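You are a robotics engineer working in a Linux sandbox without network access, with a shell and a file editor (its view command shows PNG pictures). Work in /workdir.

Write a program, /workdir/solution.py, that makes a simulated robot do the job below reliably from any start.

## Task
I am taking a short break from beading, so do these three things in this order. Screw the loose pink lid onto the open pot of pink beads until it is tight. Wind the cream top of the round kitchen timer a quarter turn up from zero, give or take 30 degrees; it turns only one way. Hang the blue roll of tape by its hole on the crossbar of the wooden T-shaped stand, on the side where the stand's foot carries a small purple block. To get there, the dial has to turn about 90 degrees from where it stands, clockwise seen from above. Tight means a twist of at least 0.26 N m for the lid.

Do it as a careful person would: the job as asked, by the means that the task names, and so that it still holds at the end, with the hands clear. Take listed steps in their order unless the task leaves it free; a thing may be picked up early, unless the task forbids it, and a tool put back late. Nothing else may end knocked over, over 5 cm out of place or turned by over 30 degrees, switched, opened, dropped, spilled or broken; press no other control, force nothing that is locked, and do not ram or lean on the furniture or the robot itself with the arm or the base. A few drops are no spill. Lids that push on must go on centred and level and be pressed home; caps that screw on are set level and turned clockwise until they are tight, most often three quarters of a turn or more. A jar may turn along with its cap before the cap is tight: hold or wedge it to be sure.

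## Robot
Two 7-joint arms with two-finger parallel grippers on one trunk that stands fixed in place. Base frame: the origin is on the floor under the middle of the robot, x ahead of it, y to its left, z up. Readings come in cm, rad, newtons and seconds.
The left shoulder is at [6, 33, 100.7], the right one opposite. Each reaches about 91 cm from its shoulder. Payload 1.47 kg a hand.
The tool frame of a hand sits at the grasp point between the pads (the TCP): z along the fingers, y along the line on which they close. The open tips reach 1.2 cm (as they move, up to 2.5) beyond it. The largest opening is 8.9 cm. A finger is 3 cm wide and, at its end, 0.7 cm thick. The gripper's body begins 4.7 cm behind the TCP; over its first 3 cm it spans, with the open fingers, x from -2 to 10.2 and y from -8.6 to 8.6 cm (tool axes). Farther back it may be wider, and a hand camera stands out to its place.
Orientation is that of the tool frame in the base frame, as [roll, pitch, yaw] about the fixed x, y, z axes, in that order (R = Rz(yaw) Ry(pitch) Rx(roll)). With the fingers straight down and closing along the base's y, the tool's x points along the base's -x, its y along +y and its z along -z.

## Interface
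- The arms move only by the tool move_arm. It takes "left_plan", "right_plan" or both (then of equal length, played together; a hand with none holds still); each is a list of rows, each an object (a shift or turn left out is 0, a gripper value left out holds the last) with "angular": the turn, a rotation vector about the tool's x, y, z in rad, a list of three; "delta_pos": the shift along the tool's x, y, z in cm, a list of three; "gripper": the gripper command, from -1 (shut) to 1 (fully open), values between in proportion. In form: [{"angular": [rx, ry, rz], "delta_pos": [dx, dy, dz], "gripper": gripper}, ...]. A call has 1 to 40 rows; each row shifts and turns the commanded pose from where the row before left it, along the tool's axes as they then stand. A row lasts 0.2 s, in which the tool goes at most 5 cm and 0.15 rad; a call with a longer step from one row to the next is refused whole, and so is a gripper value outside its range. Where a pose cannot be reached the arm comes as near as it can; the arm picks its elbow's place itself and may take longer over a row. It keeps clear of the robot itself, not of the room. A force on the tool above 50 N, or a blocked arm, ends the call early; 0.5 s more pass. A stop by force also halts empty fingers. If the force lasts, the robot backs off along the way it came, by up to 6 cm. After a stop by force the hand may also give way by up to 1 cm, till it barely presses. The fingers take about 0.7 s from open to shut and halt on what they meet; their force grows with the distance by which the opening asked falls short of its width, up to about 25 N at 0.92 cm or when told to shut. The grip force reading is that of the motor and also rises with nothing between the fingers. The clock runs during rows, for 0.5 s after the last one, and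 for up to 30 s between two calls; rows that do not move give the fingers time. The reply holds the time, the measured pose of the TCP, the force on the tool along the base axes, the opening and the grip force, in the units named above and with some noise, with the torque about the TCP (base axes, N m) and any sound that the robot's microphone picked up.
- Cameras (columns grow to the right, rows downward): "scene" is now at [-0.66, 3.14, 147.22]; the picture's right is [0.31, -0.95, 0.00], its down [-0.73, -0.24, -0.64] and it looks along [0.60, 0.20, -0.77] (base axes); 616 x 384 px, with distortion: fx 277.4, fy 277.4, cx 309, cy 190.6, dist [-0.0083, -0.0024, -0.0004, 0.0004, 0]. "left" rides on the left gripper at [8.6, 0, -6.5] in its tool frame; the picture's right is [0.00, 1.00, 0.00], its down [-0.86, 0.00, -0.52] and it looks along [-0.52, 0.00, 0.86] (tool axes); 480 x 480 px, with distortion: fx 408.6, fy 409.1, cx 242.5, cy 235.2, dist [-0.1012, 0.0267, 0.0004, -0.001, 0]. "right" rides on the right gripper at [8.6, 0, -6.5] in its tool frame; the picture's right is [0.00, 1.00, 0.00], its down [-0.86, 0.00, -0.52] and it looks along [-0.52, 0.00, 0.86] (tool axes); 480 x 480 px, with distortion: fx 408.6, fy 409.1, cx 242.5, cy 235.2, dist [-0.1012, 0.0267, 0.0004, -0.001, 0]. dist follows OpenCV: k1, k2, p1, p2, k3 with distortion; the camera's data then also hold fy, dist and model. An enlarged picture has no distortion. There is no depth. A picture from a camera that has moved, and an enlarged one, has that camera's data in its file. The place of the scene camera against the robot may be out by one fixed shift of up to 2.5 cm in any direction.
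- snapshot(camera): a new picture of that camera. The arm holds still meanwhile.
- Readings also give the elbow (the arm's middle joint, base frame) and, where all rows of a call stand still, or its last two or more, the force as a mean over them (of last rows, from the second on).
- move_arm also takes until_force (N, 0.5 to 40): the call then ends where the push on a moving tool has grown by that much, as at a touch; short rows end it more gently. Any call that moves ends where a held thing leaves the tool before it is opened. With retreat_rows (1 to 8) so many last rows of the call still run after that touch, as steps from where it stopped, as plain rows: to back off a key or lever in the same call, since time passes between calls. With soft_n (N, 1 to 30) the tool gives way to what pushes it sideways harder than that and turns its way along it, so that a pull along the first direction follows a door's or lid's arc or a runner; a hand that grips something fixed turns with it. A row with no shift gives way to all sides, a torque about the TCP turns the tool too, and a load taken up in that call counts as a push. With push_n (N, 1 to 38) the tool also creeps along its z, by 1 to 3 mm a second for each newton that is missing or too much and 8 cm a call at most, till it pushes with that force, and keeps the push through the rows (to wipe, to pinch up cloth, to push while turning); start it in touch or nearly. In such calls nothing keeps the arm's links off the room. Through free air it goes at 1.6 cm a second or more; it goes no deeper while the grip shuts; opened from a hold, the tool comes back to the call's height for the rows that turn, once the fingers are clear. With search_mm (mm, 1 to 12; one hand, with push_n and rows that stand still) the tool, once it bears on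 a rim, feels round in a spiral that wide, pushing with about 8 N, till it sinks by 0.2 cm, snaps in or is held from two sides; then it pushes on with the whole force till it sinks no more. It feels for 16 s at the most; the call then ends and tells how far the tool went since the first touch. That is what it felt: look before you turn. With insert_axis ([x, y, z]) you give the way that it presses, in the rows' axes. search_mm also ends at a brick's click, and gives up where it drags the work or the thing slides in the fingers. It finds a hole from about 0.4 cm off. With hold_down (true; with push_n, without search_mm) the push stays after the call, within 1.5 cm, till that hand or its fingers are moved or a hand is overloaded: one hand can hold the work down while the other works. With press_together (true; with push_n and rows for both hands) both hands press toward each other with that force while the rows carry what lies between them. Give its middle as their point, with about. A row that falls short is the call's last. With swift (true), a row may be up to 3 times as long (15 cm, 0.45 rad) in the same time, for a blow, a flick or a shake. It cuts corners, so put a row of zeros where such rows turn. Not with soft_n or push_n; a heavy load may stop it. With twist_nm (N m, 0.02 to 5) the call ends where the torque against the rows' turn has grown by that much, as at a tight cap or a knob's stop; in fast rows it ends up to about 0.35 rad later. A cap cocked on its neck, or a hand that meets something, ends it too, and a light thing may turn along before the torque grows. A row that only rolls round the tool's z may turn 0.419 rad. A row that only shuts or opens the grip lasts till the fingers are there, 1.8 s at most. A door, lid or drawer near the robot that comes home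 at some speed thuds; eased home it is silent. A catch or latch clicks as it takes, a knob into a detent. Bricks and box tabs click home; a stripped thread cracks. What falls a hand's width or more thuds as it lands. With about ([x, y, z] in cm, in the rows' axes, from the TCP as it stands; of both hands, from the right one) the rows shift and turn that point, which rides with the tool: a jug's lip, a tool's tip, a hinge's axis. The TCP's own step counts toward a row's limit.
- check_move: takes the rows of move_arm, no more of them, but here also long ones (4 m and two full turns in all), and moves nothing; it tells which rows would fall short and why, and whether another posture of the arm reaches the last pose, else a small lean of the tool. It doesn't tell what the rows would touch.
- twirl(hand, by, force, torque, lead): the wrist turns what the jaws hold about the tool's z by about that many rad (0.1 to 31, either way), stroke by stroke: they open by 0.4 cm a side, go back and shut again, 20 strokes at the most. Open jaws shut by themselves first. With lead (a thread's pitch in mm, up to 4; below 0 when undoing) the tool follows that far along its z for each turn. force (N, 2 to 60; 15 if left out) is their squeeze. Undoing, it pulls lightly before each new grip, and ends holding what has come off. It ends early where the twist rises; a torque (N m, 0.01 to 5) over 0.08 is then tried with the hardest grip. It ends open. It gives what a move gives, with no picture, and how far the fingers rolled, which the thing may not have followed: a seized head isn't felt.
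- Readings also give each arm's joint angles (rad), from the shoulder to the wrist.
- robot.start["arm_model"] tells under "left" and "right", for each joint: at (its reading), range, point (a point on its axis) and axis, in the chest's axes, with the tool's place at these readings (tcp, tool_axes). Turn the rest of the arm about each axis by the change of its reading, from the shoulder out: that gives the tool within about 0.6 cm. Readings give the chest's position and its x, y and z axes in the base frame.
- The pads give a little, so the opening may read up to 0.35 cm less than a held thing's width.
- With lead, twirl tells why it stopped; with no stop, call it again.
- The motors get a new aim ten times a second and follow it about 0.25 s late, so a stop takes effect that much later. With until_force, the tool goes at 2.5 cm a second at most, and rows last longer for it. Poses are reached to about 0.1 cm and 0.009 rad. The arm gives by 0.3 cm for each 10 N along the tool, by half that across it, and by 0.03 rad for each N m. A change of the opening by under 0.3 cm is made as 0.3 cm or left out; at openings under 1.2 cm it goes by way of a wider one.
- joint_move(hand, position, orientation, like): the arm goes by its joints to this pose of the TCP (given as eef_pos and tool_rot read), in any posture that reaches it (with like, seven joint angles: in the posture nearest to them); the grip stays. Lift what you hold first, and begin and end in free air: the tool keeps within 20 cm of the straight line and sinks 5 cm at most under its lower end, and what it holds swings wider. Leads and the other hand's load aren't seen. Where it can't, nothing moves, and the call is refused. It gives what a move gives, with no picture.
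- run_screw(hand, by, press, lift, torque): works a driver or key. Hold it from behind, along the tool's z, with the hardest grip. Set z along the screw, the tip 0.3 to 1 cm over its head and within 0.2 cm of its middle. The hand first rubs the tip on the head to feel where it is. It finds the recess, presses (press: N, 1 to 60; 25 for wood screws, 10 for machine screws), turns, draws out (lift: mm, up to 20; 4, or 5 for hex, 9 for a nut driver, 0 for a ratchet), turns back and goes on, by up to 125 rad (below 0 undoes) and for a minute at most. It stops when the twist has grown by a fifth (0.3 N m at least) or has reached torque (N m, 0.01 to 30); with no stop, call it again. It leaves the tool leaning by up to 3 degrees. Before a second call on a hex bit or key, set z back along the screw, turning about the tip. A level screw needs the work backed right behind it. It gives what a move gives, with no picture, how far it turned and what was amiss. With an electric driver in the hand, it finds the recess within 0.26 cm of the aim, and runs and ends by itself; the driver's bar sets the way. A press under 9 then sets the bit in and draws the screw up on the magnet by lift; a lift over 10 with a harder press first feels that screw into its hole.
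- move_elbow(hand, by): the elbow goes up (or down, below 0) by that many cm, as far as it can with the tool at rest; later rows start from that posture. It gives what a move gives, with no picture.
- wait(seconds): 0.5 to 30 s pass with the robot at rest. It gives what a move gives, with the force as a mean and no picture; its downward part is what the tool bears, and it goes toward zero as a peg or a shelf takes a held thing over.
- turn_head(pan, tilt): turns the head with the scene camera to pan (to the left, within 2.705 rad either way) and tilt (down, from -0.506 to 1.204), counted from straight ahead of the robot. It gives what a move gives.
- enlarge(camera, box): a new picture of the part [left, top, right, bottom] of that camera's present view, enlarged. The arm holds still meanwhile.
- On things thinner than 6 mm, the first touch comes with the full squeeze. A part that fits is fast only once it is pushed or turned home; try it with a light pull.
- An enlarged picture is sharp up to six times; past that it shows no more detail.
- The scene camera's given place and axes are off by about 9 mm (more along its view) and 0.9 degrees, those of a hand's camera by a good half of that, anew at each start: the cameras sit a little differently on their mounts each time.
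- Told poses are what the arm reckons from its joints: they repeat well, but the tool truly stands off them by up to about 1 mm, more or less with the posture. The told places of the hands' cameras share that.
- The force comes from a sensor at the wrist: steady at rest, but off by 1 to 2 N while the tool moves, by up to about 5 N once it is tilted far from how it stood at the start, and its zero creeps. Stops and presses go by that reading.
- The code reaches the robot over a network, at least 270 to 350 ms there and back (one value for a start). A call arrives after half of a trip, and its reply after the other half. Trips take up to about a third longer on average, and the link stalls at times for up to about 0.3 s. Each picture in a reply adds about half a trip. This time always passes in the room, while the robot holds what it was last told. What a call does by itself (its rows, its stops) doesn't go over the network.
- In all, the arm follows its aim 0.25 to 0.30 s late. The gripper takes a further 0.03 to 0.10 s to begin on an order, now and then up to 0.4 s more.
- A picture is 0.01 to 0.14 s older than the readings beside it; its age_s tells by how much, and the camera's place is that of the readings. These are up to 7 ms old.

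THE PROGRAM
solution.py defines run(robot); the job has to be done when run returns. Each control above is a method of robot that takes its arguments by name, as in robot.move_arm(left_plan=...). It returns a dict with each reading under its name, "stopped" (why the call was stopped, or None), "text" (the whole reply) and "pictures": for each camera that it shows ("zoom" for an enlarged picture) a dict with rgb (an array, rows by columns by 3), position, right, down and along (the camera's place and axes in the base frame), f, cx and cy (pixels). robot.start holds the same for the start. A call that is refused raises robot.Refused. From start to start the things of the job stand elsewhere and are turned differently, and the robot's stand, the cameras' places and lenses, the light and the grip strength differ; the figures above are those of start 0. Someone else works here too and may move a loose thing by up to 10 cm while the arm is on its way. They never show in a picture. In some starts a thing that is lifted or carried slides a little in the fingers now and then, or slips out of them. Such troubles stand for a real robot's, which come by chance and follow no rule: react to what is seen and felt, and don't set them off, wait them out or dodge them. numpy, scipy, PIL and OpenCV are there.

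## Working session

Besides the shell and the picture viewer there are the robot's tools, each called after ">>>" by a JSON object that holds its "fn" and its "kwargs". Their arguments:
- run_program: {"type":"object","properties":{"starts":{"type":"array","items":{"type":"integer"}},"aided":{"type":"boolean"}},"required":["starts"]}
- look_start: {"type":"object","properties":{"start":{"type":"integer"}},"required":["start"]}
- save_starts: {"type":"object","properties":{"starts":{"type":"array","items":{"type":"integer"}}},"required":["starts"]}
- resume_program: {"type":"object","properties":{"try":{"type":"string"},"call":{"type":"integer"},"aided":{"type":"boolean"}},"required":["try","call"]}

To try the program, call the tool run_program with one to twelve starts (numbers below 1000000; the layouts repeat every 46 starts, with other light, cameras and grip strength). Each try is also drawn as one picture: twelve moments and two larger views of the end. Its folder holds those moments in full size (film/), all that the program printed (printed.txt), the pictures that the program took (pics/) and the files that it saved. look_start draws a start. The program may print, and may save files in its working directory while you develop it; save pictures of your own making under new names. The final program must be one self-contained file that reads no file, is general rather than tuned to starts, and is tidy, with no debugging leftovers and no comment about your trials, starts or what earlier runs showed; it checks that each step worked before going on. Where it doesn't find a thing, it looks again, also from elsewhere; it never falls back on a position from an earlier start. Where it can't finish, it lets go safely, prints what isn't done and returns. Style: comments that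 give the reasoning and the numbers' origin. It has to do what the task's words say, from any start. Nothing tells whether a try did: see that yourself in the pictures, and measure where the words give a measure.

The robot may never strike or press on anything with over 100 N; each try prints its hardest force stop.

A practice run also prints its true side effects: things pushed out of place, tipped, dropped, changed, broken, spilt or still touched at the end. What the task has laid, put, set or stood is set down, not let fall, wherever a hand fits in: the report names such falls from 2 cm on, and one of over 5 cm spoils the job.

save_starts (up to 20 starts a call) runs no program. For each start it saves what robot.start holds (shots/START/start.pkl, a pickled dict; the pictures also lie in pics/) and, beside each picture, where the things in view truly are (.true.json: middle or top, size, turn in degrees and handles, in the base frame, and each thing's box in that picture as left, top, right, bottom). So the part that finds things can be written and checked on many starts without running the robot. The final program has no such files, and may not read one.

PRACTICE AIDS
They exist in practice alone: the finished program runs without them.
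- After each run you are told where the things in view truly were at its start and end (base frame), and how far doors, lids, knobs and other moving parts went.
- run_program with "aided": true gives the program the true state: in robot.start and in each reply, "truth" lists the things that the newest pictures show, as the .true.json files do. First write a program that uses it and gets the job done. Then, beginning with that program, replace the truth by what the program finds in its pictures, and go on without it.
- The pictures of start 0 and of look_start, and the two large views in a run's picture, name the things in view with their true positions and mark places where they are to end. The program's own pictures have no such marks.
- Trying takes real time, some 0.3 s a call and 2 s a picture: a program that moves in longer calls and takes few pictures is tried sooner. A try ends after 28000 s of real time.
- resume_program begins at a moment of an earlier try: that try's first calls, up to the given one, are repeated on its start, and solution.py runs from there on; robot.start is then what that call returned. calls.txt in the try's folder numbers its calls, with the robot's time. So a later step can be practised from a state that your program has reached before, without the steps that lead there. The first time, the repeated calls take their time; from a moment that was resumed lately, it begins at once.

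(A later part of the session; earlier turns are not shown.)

View /workdir/pics/m0.png

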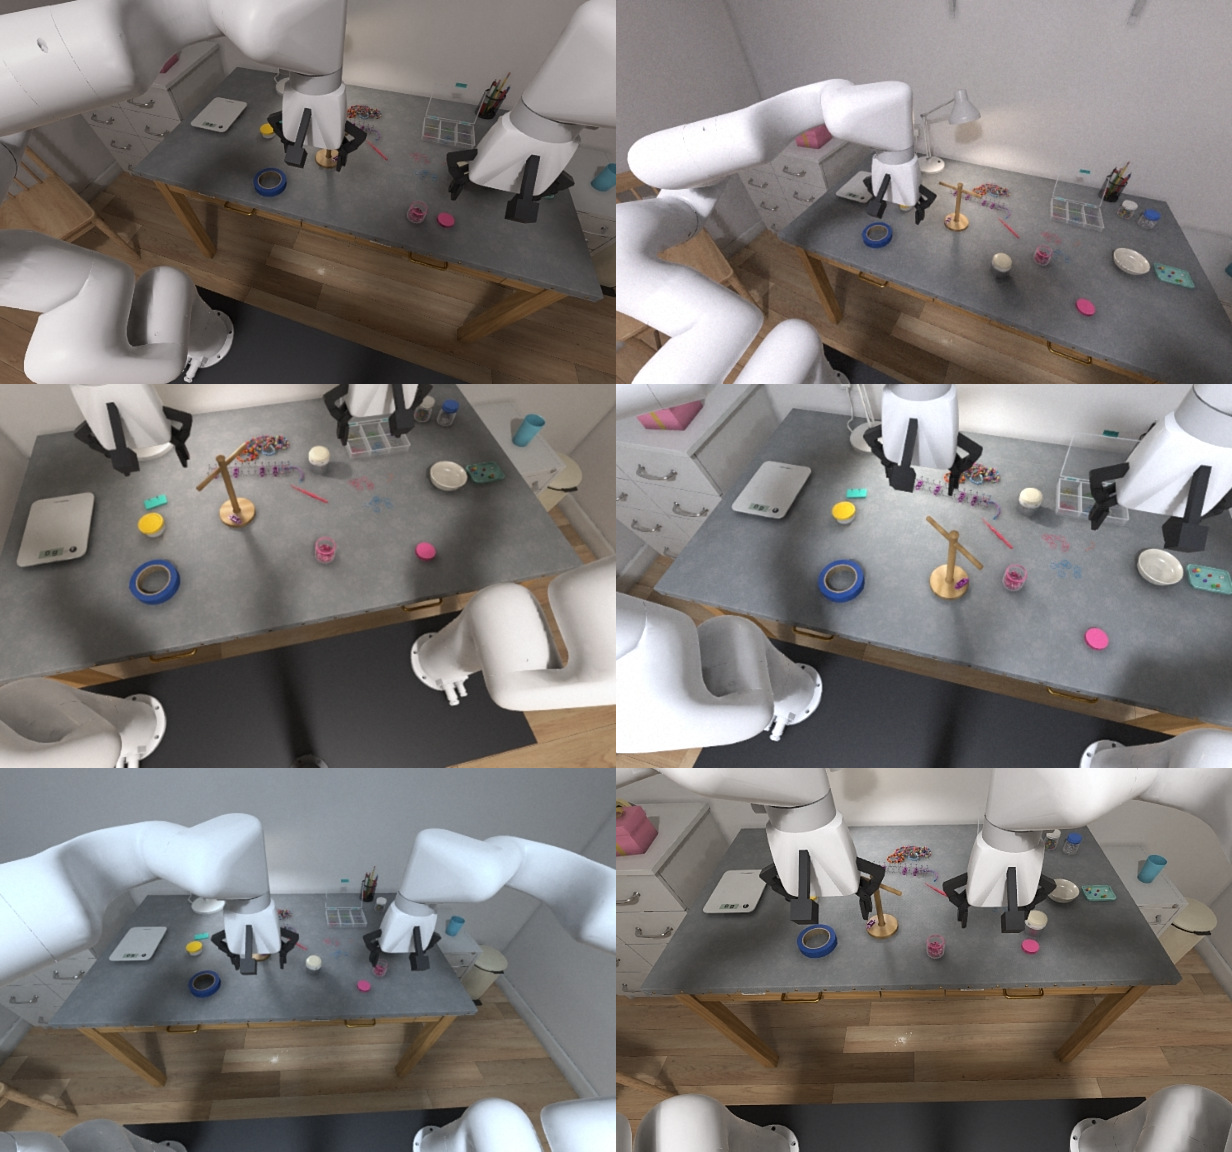

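View /workdir/pics/m6.png

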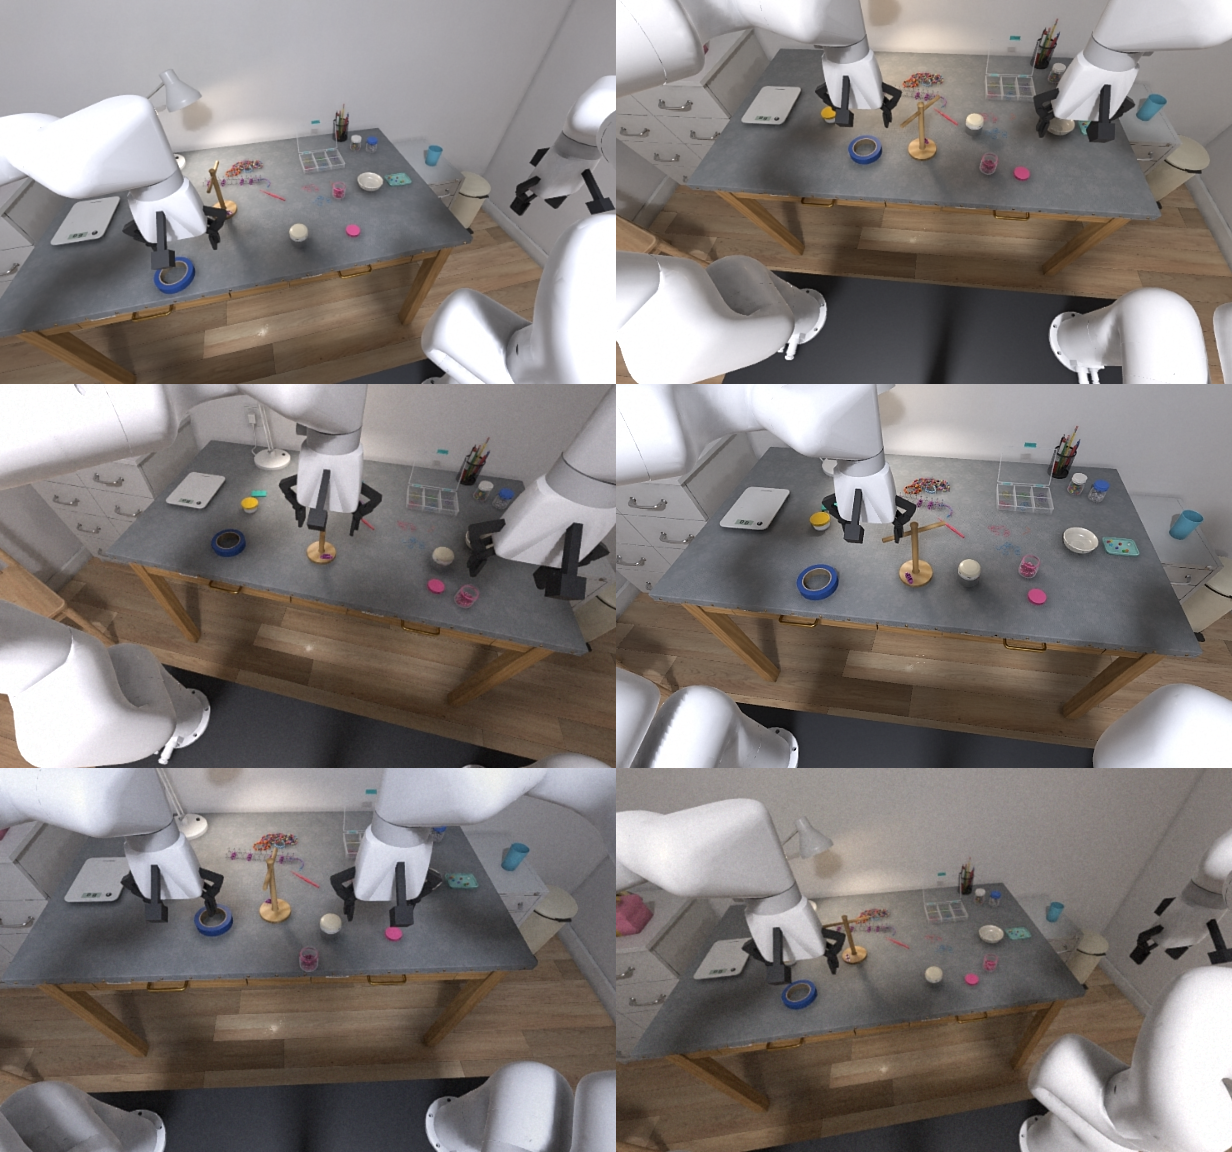

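View /workdir/pics/m12.png

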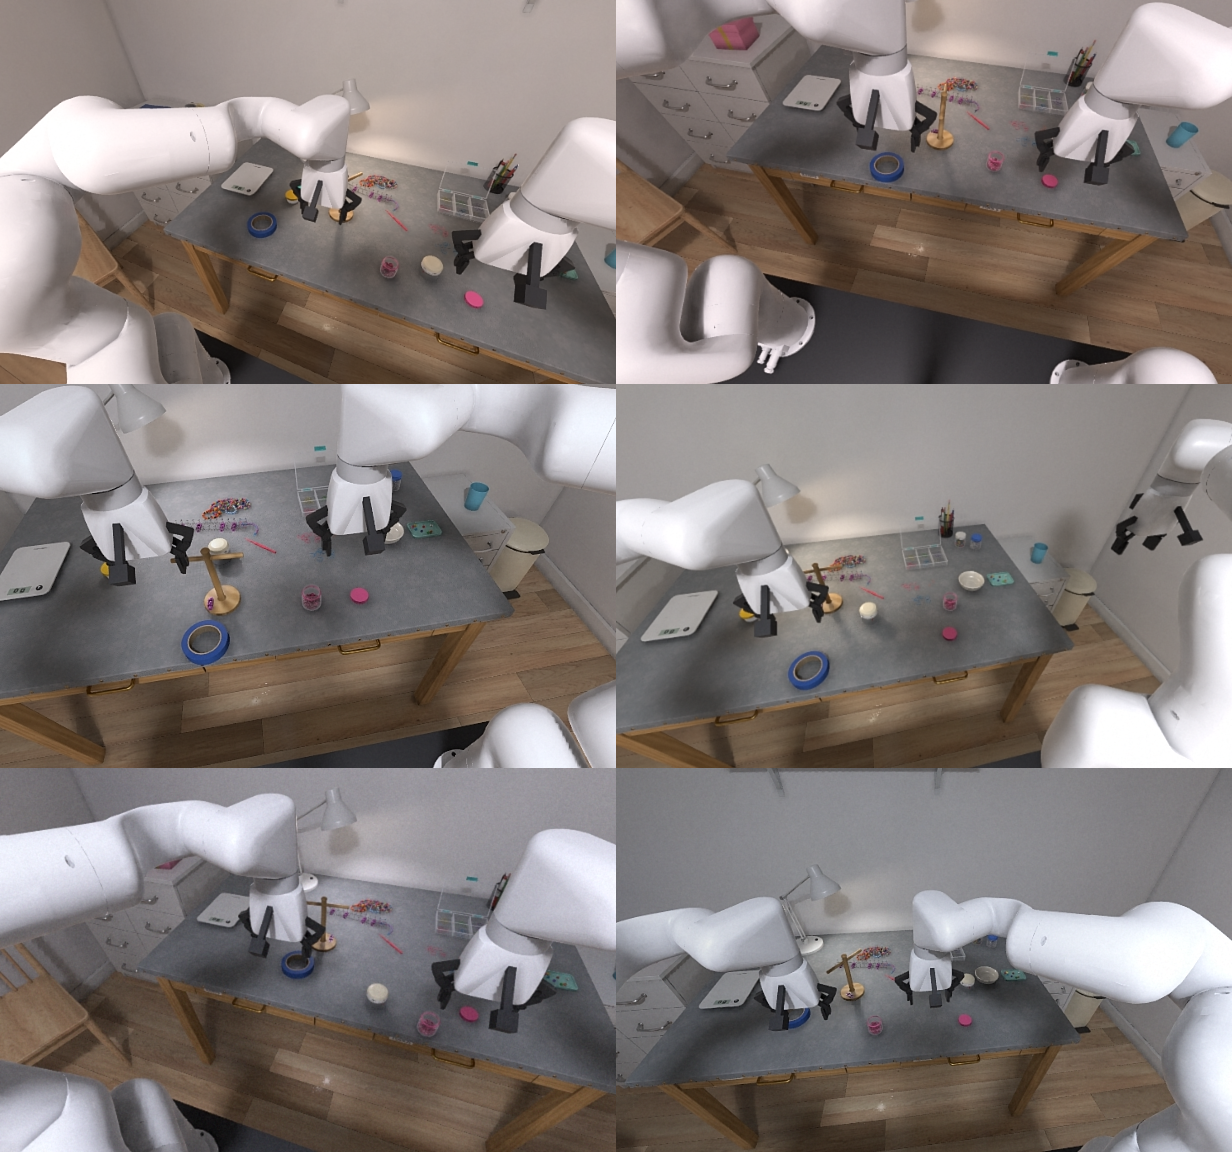

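```bash
cd /workdir; python3 - <<'E'
import json,pickle,numpy as np,cv2
rows=[]
for s in [2,3,7,9,14,19]:
    rows.append(np.hstack([cv2.imread(f'shots/{s}/pics/000_{c}.png') for c in ('right','left')]))
cv2.imwrite('pics/h.png',np.vstack([np.hstack(rows[i:i+2]) for i in (0,2,4)]))
E
```

```text
(no output)
```

View /workdir/pics/h.png

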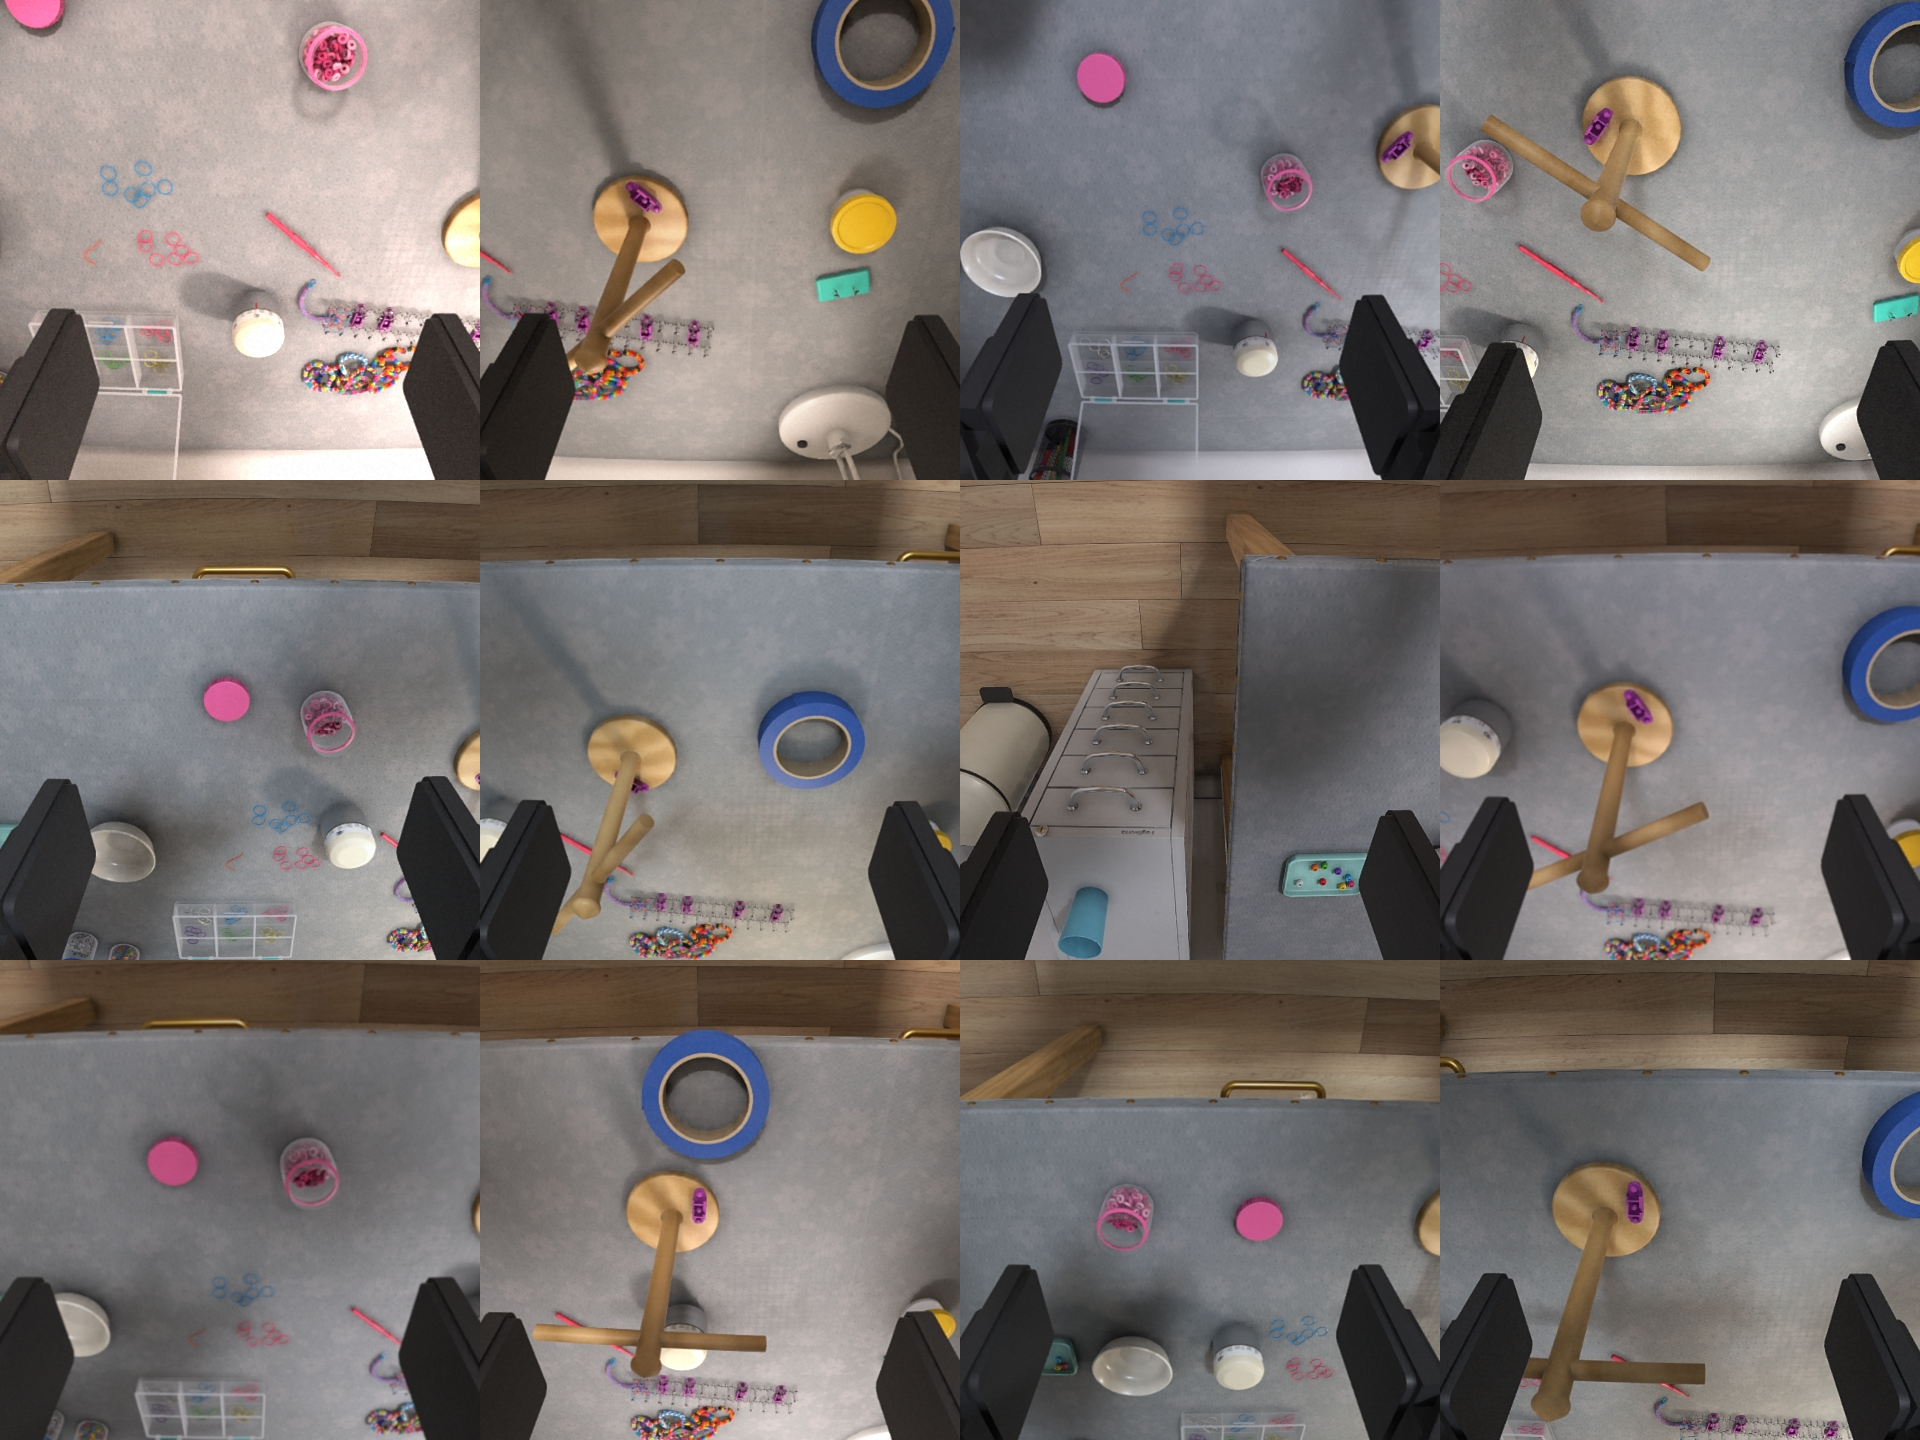

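```bash
mkdir -p /workdir/dev; cd /workdir/dev; cat > base.py <<'E'
import math
import numpy as np
import cv2
from scipy.spatial.transform import Rotation as Rot

UP = np.array([0.0, 0.0, 1.0])
def unit(v):
    v=np.asarray(v,float); return v/np.linalg.norm(v)
def rotv(v): return Rot.from_rotvec(np.asarray(v,float)).as_matrix()
def logm(R): return Rot.from_matrix(R).as_rotvec()
def down(yaw=0.0):
    return rotv([0,0,yaw])@np.diag([-1.0,1.0,-1.0])
def tip_reach(gap):
    y=3.546-(8.9-gap)/2
    return 1.2+math.sqrt(5.5**2-y*y)-4.204
def grip_cmd(gap): return float(np.clip(2*gap/8.9-1,-1,1))

class Bot:
    def __init__(s,robot):
        s.r=robot; s.last=robot.start; s.truth={}
        s.take(robot.start)
    def take(s,rep):
        if 'left_eef_pos' in rep: s.last=rep
        for t in rep.get('truth',[]) or []:
            s.truth[t['name']]=t
        return rep
    def pose(s,h):
        return np.array(s.last[h+'_eef_pos'],float),Rot.from_euler('xyz',s.last[h+'_tool_rot']).as_matrix()
    def rows(s,p0,R0,p1,R1,step=4.0,turn=0.14):
        w=logm(R0.T@R1); n=max(1,math.ceil(np.linalg.norm(p1-p0)/step),math.ceil(np.linalg.norm(w)/turn))
        out=[];R=R0
        for i in range(n):
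            out.append({'delta_pos':(R.T@(p1-p0)/n).tolist(),'angular':(w/n).tolist()})
            R=R@rotv(w/n)
        return out
    def go(s,h,p,R=None,gap=None,step=4.0,turn=0.14,**kw):
        p0,R0=s.pose(h)
        rows=s.rows(p0,R0,np.asarray(p,float),R0 if R is None else R,step,turn)
        if gap is not None: rows[0]['gripper']=grip_cmd(gap)
        for i in range(0,len(rows),40):
            rep=s.take(s.r.move_arm(**{h+'_plan':rows[i:i+40]},**kw))
        return rep
    def grip(s,h,gap):
        return s.take(s.r.move_arm(**{h+'_plan':[{'gripper':grip_cmd(gap)}]}))
    def show(s,tag,h,rep=None):
        r=rep or s.last
        print(tag,r['time_s'],r[h+'_eef_pos'],r[h+'_tool_rot'],'F',r[h+'_ft_force'],'T',r[h+'_torque'],'gap',r[h+'_finger_gap'],r[h+'_grasp_force'],'q7',r[h+'_joint angles'][6],'stop',r.get('stopped'),list(r.get('pictures',{})),[l for l in r['text'].split('\n') if not l.startswith(('left_','right_','time_s','chest','head'))])
E
cat > e1.py <<'E'
def run(robot):
    b=Bot(robot); h='right'
    print(robot.start['truth'])
    lid=np.array(b.truth['lid']['centre']); pot=np.array(b.truth['pink bead pot']['centre']); dial=np.array(b.truth['dial']['centre'])
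    rep=b.go(h,[dial[0]-12,dial[1],90],down()); b.show('dial',h); print(rep['text'], list(rep))
    b.take(robot.snapshot(camera=h))
    b.go(h,[pot[0]-5,pot[1],86],down()); b.take(robot.snapshot(camera=h))
    b.go(h,[lid[0],lid[1],86],down(-math.pi/2),gap=7); b.show('over',h); b.take(robot.snapshot(camera=h))
    b.go(h,[lid[0],lid[1],75+tip_reach(4.9)+0.2],down(-math.pi/2)); b.show('down',h)
    b.grip(h,0); b.show('grip',h); b.take(robot.snapshot(camera=h))
    b.go(h,[lid[0],lid[1],87],down(-math.pi/2)); b.show('up',h)
    b.go(h,[pot[0],pot[1],85],down(0)); b.show('over pot',h); b.take(robot.snapshot(camera=h))
    b.take(robot.enlarge(camera='scene',box=[370,160,470,240]))
    b.go(h,[pot[0],pot[1],81],down(0),step=0.2,until_force=3); b.show('touch',h);b.take(robot.snapshot(camera=h))
    b.take(robot.enlarge(camera='scene',box=[370,160,470,240]))
    for i in range(12):
        b.take(robot.move_arm(right_plan=[{'angular':[0,0,0.2]}]*2,push_n=6)); b.show('turn',h)
    print(b.truth)
E
cat base.py e1.py > ../solution.py
```

```text
(no output)
```

>>> {"fn": "run_program", "kwargs": {"starts": [0], "aided": true}}

```text
start 0: the program ran to its end; ended at 42 s after 28 calls; force stops 0; side effects: bead pot pink/cap is still touched; picture: runs/003_start0/film.png
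truly, at the start (base frame, cm): pink bead pot middle [56.8, -11.0, 78.0], turned -99.0 degrees; dial middle [78.0, -23.6, 79.8], turned to 0.0 degrees (shut 0.0, open 355.0); masking tape middle [55.3, 37.9, 76.2], turned 43.0 degrees; stand's bar top [70.7, 18.2, 92.8], turned -126.0 degrees; lid middle [58.0, -20.0, 75.6], turned -90.0 degrees
truly, at the end (base frame, cm): pink bead pot middle [57.0, -11.0, 78.0], turned 14.0 degrees; dial middle [78.0, -23.6, 79.8], turned to 0.0 degrees (shut 0.0, open 355.0); masking tape middle [55.3, 37.9, 76.2], turned 43.0 degrees; stand's bar top [70.7, 18.2, 92.8], turned -126.0 degrees; lid middle [57.0, -11.0, 81.0], turned 85.0 degrees; loose blue loom band middle [74.4, -12.1, 75.1]; tool drawer middle [64.2, -18.0, 65.1], slid to 0.0 (shut 0.0, open 28.0); loose blue loom band middle [76.5, -10.0, 75.1]; loose blue loom band middle [76.8, -11.9, 75.2]; kitchen timer middle [78.0, -23.6, 76.7], turned 134.0 degrees; loose pink loom band middle [83.1, -9.7, 75.1]; loose pink loom band middle [84.7, -8.7, 75.2]; loose pink loom band middle [85.7, -7.6, 75.1]; loose pink loom band middle [86.0, -9.6, 75.1]; loose pink loom band middle [86.1, -11.9, 75.1]; loom hook middle [83.8, 5.8, 75.3], turned 48.0 degrees
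truly, parts that move: dial turns from 0 (shut) to 355 (open) degrees: 0 at the start, 0 to 0 on the way, 0 at the end; tool drawer slides from 0 (shut) to 280 (open) mm: 0 at the start, 0 to 0 on the way, 0 at the end
3.133, -0.002, -0.864] F [1.2, -0.7, 5.8] T [-0.12, 0.01, 0.02] gap 4.88 24.7 q7 0.979 stop None [] ["right joints allow a turn about the tool's z of: [2.443, -4.363]"]
turn 40.3 [57.08, -10.98, 82.9] [-3.134, -0.002, -1.262] F [1.1, -1.2, 6.2] T [-0.06, -0.02, 0.03] gap 4.88 24.5 q7 1.346 stop None [] ["right joints allow a turn about the tool's z of: [1.92, -5.411]"]
turn 41.6 [57.03, -10.97, 82.9] [-3.136, 0.007, -1.66] F [1.1, -0.5, 6.1] T [-0.13, -0.01, 0.04] gap 4.88 24.6 q7 1.707 stop None [] ["right joints allow a turn about the tool's z of: [1.571, -5.76]"]
{'pink bead pot': {'name': 'pink bead pot', 'centre': [57.0, -10.9, 78.0], 'size': [5.2, 5.2, 6.0], 'yaw': 14.0, 'tilt': 0, 'foot_top_z': [75.0, 81.0]}, 'dial': {'name': 'dial', 'centre': [78.0, -23.6, 79.8], 'moves': 'turns', 'axis': [0.0, 0.0, -1.0], 'pivot': [78.0, -23.6, 78.9], 'now': 0.0, 'shut_open': [0.0, 355.0]}, 'masking tape': {'name': 'masking tape', 'centre': [55.3, 37.9, 76.2], 'size': [11.2, 11.2, 2.5], 'yaw': 43.0, 'tilt': 0, 'foot_top_z': [75.0, 77.5]}, "stand's bar": {'name': "stand's bar", 'top': [70.7, 18.2, 92.8], 'size': [6.0, 1.2], 'yaw': -126.0}, 'lid': {'name': 'lid', 'centre': [57.0, -11.0, 81.0], 'size': [4.9, 4.9, 1.2], 'yaw': 85.0, 'tilt': 1, 'foot_top_z': [80.4, 81.7]}, 'kitchen timer': {'name': 'kitchen timer', 'centre': [78.0, -23.6, 76.7], 'size': [6.2, 6.2, 3.4], 'yaw': 134.0, 'tilt': 0, 'foot_top_z': [75.0, 78.4]}, 'loose blue loom band': {'name': 'loose blue loom band', 'centre': [78.1, -12.9, 75.1], 'corners': [[79.0, -12.9, 75.1], [77.8, -12.1, 75.1], [77.2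, -12.8, 75.2], [78.4, -13.6, 75.2]], 'top_z': 75.3}, 'sorting bowl': {'name': 'sorting bowl', 'centre': [80.0, -35.0, 76.9], 'size': [10.4, 10.1, 3.7], 'yaw': -90.0, 'tilt': 0, 'foot_top_z': [75.0, 78.7]}, 'tool drawer': {'name': 'tool drawer', 'centre': [64.2, -18.0, 65.1], 'handles': [[46.1, -18.0, 66.8]], 'moves': 'slides', 'axis': [-1.0, 0.0, 0.0], 'now': 0.0, 'shut_open': [0.0, 28.0]}, 'loose pink loom band': {'name': 'loose pink loom band', 'centre': [84.7, -8.7, 75.2], 'corners': [[85.4, -8.2, 75.3], [84.3, -8.0, 75.1], [84.2, -9.3, 75.1], [85.1, -9.5, 75.2]], 'top_z': 75.3}, 'snapped band': {'name': 'snapped band', 'centre': [85.2, -19.7, 75.1], 'corners': [[87.0, -19.5, 75.1], [83.4, -18.3, 75.1], [83.4, -18.3, 75.1], [86.0, -20.6, 75.1]], 'top_z': 75.1}, 'loom hook': {'name': 'loom hook', 'centre': [83.8, 5.8, 75.3], 'size': [12.8, 0.8, 0.7], 'yaw': 48.0, 'tilt': 0, 'foot_top_z': [75.0, 75.7]}}
```

```bash
cd /workdir/runs/003_start0; ls . pics film; cut -c1-420 printed.txt | head -60; cat calls.txt | cut -c1-150 | head -12
```

```text
.:
calls.txt
film
film.png
pics
printed.txt
solution.py

film:
00_0s.png
01_5s.png
02_5s.png
03_11s.png
04_19s.png
05_24s.png
06_24s.png
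07_30s.png
08_36s.png
09_42s.png
10_42s.png
11_42s.png

pics:
000_left.json
000_left.png
000_right.json
000_right.png
000_scene.json
000_scene.png
002_right.json
002_right.png
005_right.json
005_right.png
007_right.json
007_right.png
011_right.json
011_right.png
015_right.json
015_right.png
016_zoom.json
016_zoom.png
018_right.json
018_right.png
020_zoom.json
020_zoom.png
[{'name': 'pink bead pot', 'centre': [56.8, -11.0, 78.0], 'size': [5.2, 5.2, 6.0], 'yaw': -99.0, 'tilt': 0, 'foot_top_z': [75.0, 81.0]}, {'name': 'dial', 'centre': [78.0, -23.6, 79.8], 'moves': 'turns', 'axis': [0.0, 0.0, -1.0], 'pivot': [78.0, -23.6, 78.9], 'now': 0.0, 'shut_open': [0.0, 355.0]}, {'name': 'masking tape', 'centre': [55.3, 37.9, 76.2], 'size': [11.2, 11.2, 2.5], 'yaw': 43.0, 'tilt': 0, 'foot_top_z': [
dial 2.8 [65.99, -23.65, 90.03] [-3.141, 0.0, -3.14] F [0.1, -0.1, 0.4] T [0.02, 0.01, 0.0] gap 8.87 0.0 q7 -3.06 stop None [] ["right joints allow a turn about the tool's z of: [6.283, 0.0]"]
time_s: 2.8
left_eef_pos: [35.99, 15.39, 112.28]
left_tool_rot: [-3.141, 0.0, 3.141]
left_ft_force: [0.1, 0.2, 0.2]
left_torque: [-0.04, 0.01, 0.0]
left_finger_gap: 8.87
left_grasp_force: 0.0
left_joint angles: [1.058, -0.464, -0.386, 1.998, -0.169, 1.578, -2.433]
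left_elbow: [3.41, 41.6, 129.09]
right_eef_pos: [65.99, -23.65, 90.03]
right_tool_rot: [-3.141, 0.0, -3.14]
right_ft_force: [0.1, -0.1, 0.4]
right_torque: [0.02, 0.01, 0.0]
right_finger_gap: 8.87
right_grasp_force: 0.0
right_joint angles: [0.321, 0.531, -0.213, 1.524, 0.119, 1.101, -3.06]
right_elbow: [24.6, -28.0, 123.41]
right joints allow a turn about the tool's z of: [6.283, 0.0]
chest position: [0.01, 0.01, 100.68]
chest axes: [[1.0, 0.0, 0.0], [0.0, 1.0, -0.0001], [0.0, 0.0001, 1.0]]
head pan, tilt: [0.318, 0.883] ['stopped', 'text', 'time_s', 'left_eef_pos', 'left_tool_rot', 'left_ft_force', 'left_torque', 'left_finger_gap', 'left_grasp_force', 'left_joint angles', 'left_elbow', 'right_eef_pos', 'right_tool_rot', 'right_ft_force', 'right_torque', 'right_finger_gap', 'right_grasp_force', 'right_joint angles', 'right_elbow', "right joints allow a turn about the tool's z of", 'chest position', 'che
over 9.2 [58.05, -19.97, 85.95] [-3.14, -0.004, 1.571] F [0.1, 0.1, 0.0] T [-0.01, 0.01, 0.0] gap 6.99 0.0 q7 -1.449 stop None [] ["right joints allow a turn about the tool's z of: [5.061, -1.745]"]
down 11.3 [58.01, -20.04, 77.42] [-3.138, -0.004, 1.573] F [0.1, 0.3, 0.0] T [-0.05, 0.0, 0.0] gap 6.99 0.0 q7 -1.518 stop None [] ["right joints allow a turn about the tool's z of: [5.061, -2.443]"]
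grip 13.4 [58.0, -20.01, 77.47] [3.141, 0.002, 1.571] F [0.0, 0.0, 0.2] T [0.01, 0.0, 0.0] gap 4.88 25.3 q7 -1.51 stop None [] ["right joints allow a turn about the tool's z of: [5.061, -2.443]"]
up 15.6 [57.95, -20.07, 86.98] [-3.14, 0.004, 1.571] F [0.2, -0.1, -0.4] T [0.02, 0.03, 0.0] gap 4.88 25.1 q7 -1.438 stop None [] ["right joints allow a turn about the tool's z of: [5.061, -1.745]"]
over pot 18.9 [56.85, -10.91, 85.06] [3.141, -0.003, 3.141] F [0.1, -0.1, -0.2] T [0.01, 0.02, 0.01] gap 4.88 24.6 q7 -2.766 stop None [] ["right joints allow a turn about the tool's z of: [6.283, -0.349]"]
touch 23.6 [56.87, -10.88, 82.93] [3.14, -0.002, 3.14] F [0.0, 0.0, 0.2] T [-0.03, -0.02, 0.0] gap 4.88 24.9 q7 -2.766 stop stopped in row 13 (right hand): the force on the tool changed by as much as was asked; the commanded pose now lies on the row's line, as far along as the tool got [] ["right joints allow a turn about the tool's z of: [6.283, -0.349]", "stopped in row 13 (right hand): the force on the tool change
turn 26.1 [57.06, -10.87, 82.91] [3.14, 0.004, 2.74] F [0.5, -1.4, 6.3] T [-0.05, 0.01, 0.02] gap 4.88 25.1 q7 -2.388 stop None [] ["right joints allow a turn about the tool's z of: [5.934, -1.396]"]
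turn 27.5 [57.04, -10.89, 82.92] [3.131, 0.002, 2.337] F [0.9, -1.0, 6.0] T [-0.15, 0.01, 0.03] gap 4.88 24.6 q7 -2.012 stop None [] ["right joints allow a turn about the tool's z of: [5.585, -1.745]"]
turn 28.9 [57.06, -10.88, 82.92] [3.131, 0.002, 1.941] F [1.1, -0.9, 6.4] T [-0.14, 0.0, 0.04] gap 4.88 25.3 q7 -1.634 stop None [] ["right joints allow a turn about the tool's z of: [5.236, -1.571]"]
turn 30.4 [57.08, -10.88, 82.91] [3.136, -0.004, 1.543] F [0.1, -0.7, 6.0] T [-0.06, -0.01, 0.04] gap 4.88 25.2 q7 -1.264 stop None [] ["right joints allow a turn about the tool's z of: [4.887, -1.92]"]
turn 31.8 [57.15, -10.89, 82.89] [3.138, -0.005, 1.138] F [0.8, -0.6, 6.9] T [-0.05, 0.01, 0.04] gap 4.88 25.2 q7 -0.883 stop None [] ["right joints allow a turn about the tool's z of: [4.363, -2.967]"]
turn 33.2 [57.12, -10.86, 82.89] [3.14, -0.007, 0.742] F [0.7, -1.3, 6.7] T [-0.1, -0.01, 0.04] gap 4.88 25.2 q7 -0.511 stop None [] ["right joints allow a turn about the tool's z of: [4.014, -2.793]"]
turn 34.5 [57.12, -10.89, 82.89] [-3.142, -0.007, 0.342] F [1.1, -1.2, 7.0] T [-0.16, -0.02, 0.03] gap 4.88 24.9 q7 -0.14 stop None [] ["right joints allow a turn about the tool's z of: [3.665, -3.142]"]
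turn 36.1 [57.08, -10.94, 82.91] [-3.14, -0.007, -0.059] F [0.5, -1.1, 6.1] T [-0.09, -0.03, 0.04] gap 4.88 24.3 q7 0.234 stop None [] ["right joints allow a turn about the tool's z of: [3.142, -4.189]"]
turn 37.6 [57.07, -10.95, 82.9] [-3.138, -0.002, -0.463] F [0.0, -1.2, 6.7] T [-0.18, 0.02, 0.04] gap 4.88 24.7 q7 0.607 stop None [] ["right joints allow a turn about the tool's z of: [2.793, -4.014]"]
turn 39.0 [57.05, -10.95, 82.91] [-3.133, -0.002, -0.864] F [1.2, -0.7, 5.8] T [-0.12, 0.01, 0.02] gap 4.88 24.7 q7 0.979 stop None [] ["right joints allow a turn about the tool's z of: [2.443, -4.363]"]
turn 40.3 [57.08, -10.98, 82.9] [-3.134, -0.002, -1.262] F [1.1, -1.2, 6.2] T [-0.06, -0.02, 0.03] gap 4.88 24.5 q7 1.346 stop None [] ["right joints allow a turn about the tool's z of: [1.92, -5.411]"]
turn 41.6 [57.03, -10.97, 82.9] [-3.136, 0.007, -1.66] F [1.1, -0.5, 6.1] T [-0.13, -0.01, 0.04] gap 4.88 24.6 q7 1.707 stop None [] ["right joints allow a turn about the tool's z of: [1.571, -5.76]"]
{'pink bead pot': {'name': 'pink bead pot', 'centre': [57.0, -10.9, 78.0], 'size': [5.2, 5.2, 6.0], 'yaw': 14.0, 'tilt': 0, 'foot_top_z': [75.0, 81.0]}, 'dial': {'name': 'dial', 'centre': [78.0, -23.6, 79.8], 'moves': 'turns', 'axis': [0.0, 0.0, -1.0], 'pivot': [78.0, -23.6, 78.9], 'now': 0.0, 'shut_open': [0.0, 355.0]}, 'masking tape': {'name': 'masking tape', 'centre': [55.3, 37.9, 76.2], 'size': [11.2, 11.2, 2.5],
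1 2.8 s move_arm
2 3.2 s snapshot
3 5.3 s move_arm
4 5.7 s snapshot
5 9.2 s move_arm
6 9.6 s snapshot
7 11.3 s move_arm
8 13.4 s move_arm
9 13.8 s snapshot
10 15.6 s move_arm
11 18.9 s move_arm
12 19.3 s snapshot
```

View /workdir/runs/003_start0/film.png

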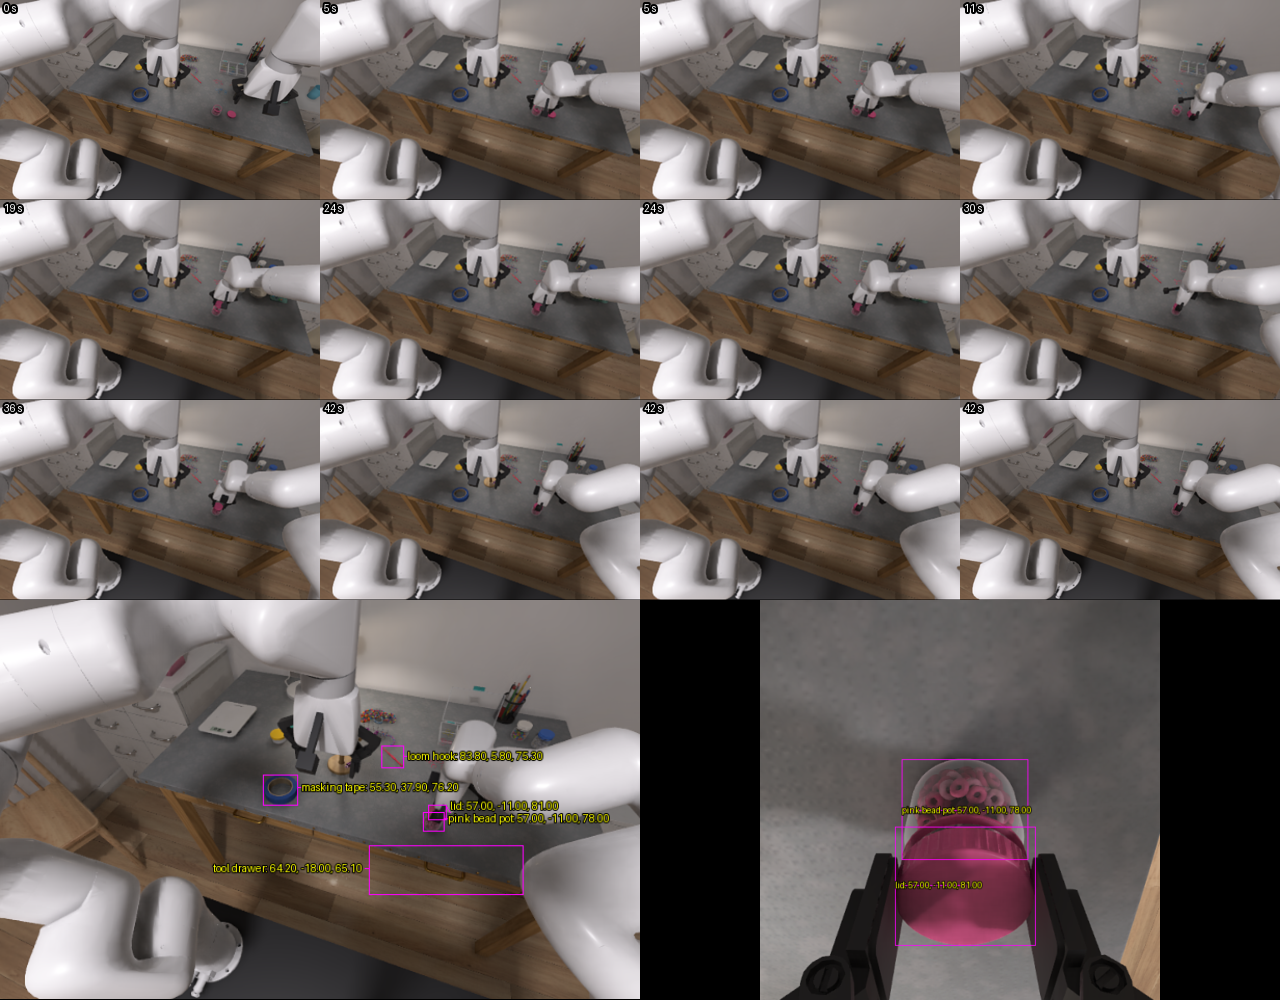

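```bash
cd /workdir/runs/003_start0/pics; python3 - <<'E'
import cv2,numpy as np
f=['002_right','005_right','007_right','011_right','015_right','018_right']
im=[cv2.imread(x+'.png') for x in f]
cv2.imwrite('/workdir/pics/a.png',np.vstack([np.hstack(im[:3]),np.hstack(im[3:])]))
print(cv2.imread('020_zoom.png').shape)
E
cat 020_zoom.json; grep -m1 touch ../printed.txt | cut -c1-700
```

```text
(385, 616, 3)
{"position": [-0.66, 3.14, 147.22], "right": [0.3131, -0.9497, 0.0], "down": [-0.7335, -0.2418, -0.6353], "along": [0.6033, 0.1989, -0.7723], "f": 1331.2, "cx": -225.9, "cy": 147.1, "age_s": 0.088}touch 23.6 [56.87, -10.88, 82.93] [3.14, -0.002, 3.14] F [0.0, 0.0, 0.2] T [-0.03, -0.02, 0.0] gap 4.88 24.9 q7 -2.766 stop stopped in row 13 (right hand): the force on the tool changed by as much as was asked; the commanded pose now lies on the row's line, as far along as the tool got [] ["right joints allow a turn about the tool's z of: [6.283, -0.349]", "stopped in row 13 (right hand): the force on the tool changed by as much as was asked; the commanded pose now lies on the row's line, as far along as the tool got"]
```

View /workdir/pics/a.png

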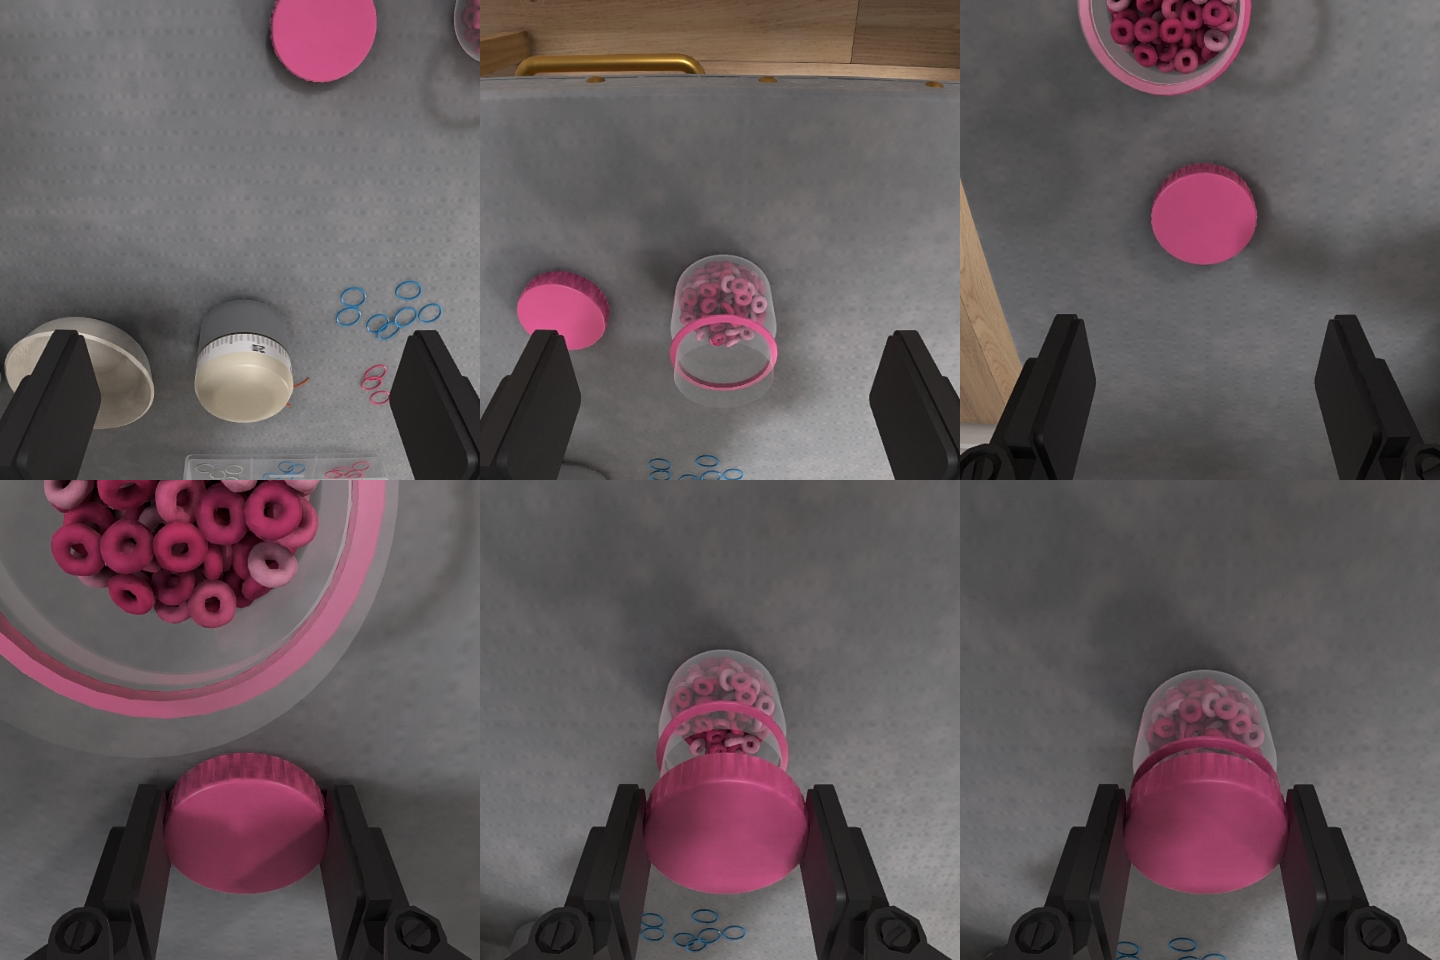

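View /workdir/runs/003_start0/pics/020_zoom.png

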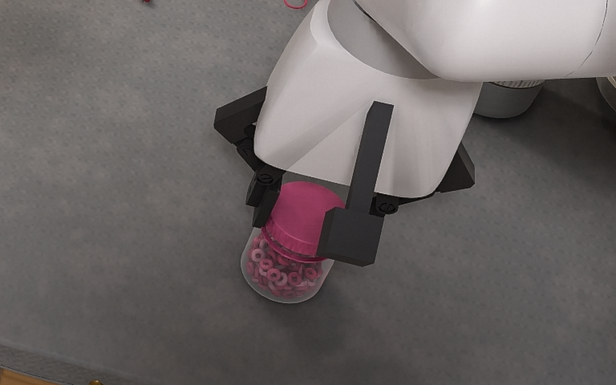

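```bash
cd /workdir/dev; cat > e2.py <<'E'
def run(robot):
    b=Bot(robot); h='right'
    lid=np.array(b.truth['lid']['centre']); pot=np.array(b.truth['pink bead pot']['centre']); dial=np.array(b.truth['dial']['centre'])
    # geometry: right hand seen by the left camera
    b.go('left',[45,30,108],down())
    RL=np.array([[0,0,-1],[1,0,0],[0,-1,0]],float).T   # x down, y +x, z -y
    RL=np.array([[0,0,1],[-1,0,0],[0,-1,0]],float).T
    RL=rotv([-0.5,0,0])@RL if False else RL
    RL=RL@rotv([0,0.54,0])
    print(np.linalg.det(RL))
    b.take(robot.joint_move(hand='left',position=[45,25,105],orientation=Rot.from_matrix(RL).as_euler('xyz').tolist())); b.show('L','left')
    b.go(h,[45,-12,100],down(),gap=4.9); b.take(robot.snapshot(camera='left'))
    b.go(h,[45,-12,100],down(-math.pi/2)); b.take(robot.snapshot(camera='left'))
    b.grip(h,8.9); b.take(robot.snapshot(camera='left'))
    b.grip(h,1.8); b.take(robot.snapshot(camera='left'))
    b.go(h,[lid[0],lid[1],86],down(0),gap=7); b.show('over',h)
    b.go(h,[lid[0],lid[1],75+tip_reach(4.9)+0.2],down(0)); b.show('down',h)
    b.grip(h,0); b.show('grip',h)
    b.go(h,[lid[0],lid[1],87],down(0)); b.show('up',h)
    b.go(h,[pot[0],pot[1],85],down(0)); b.go(h,[pot[0],pot[1],84],down(0)); b.show('over pot',h)
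    b.go(h,[pot[0],pot[1],81],down(0),step=0.2,until_force=3); b.show('touch',h)
    for i in range(14):
        b.take(robot.move_arm(right_plan=[{'angular':[0,0,0.2]}]*2,push_n=20 if i<9 else 36)); b.show('turn',h)
        if i%2: 
            b.take(robot.enlarge(camera='scene',box=[390,185,450,235])); print(b.truth['lid'],b.truth['pink bead pot']['yaw'])
E
sed -i "s/,list(r.get('pictures',{})),\[l for l.*$/)/" base.py; tail -2 base.py; cat base.py e2.py > ../solution.py
```

```text
        r=rep or s.last
        print(tag,r['time_s'],r[h+'_eef_pos'],r[h+'_tool_rot'],'F',r[h+'_ft_force'],'T',r[h+'_torque'],'gap',r[h+'_finger_gap'],r[h+'_grasp_force'],'q7',r[h+'_joint angles'][6],'stop',r.get('stopped'))
```

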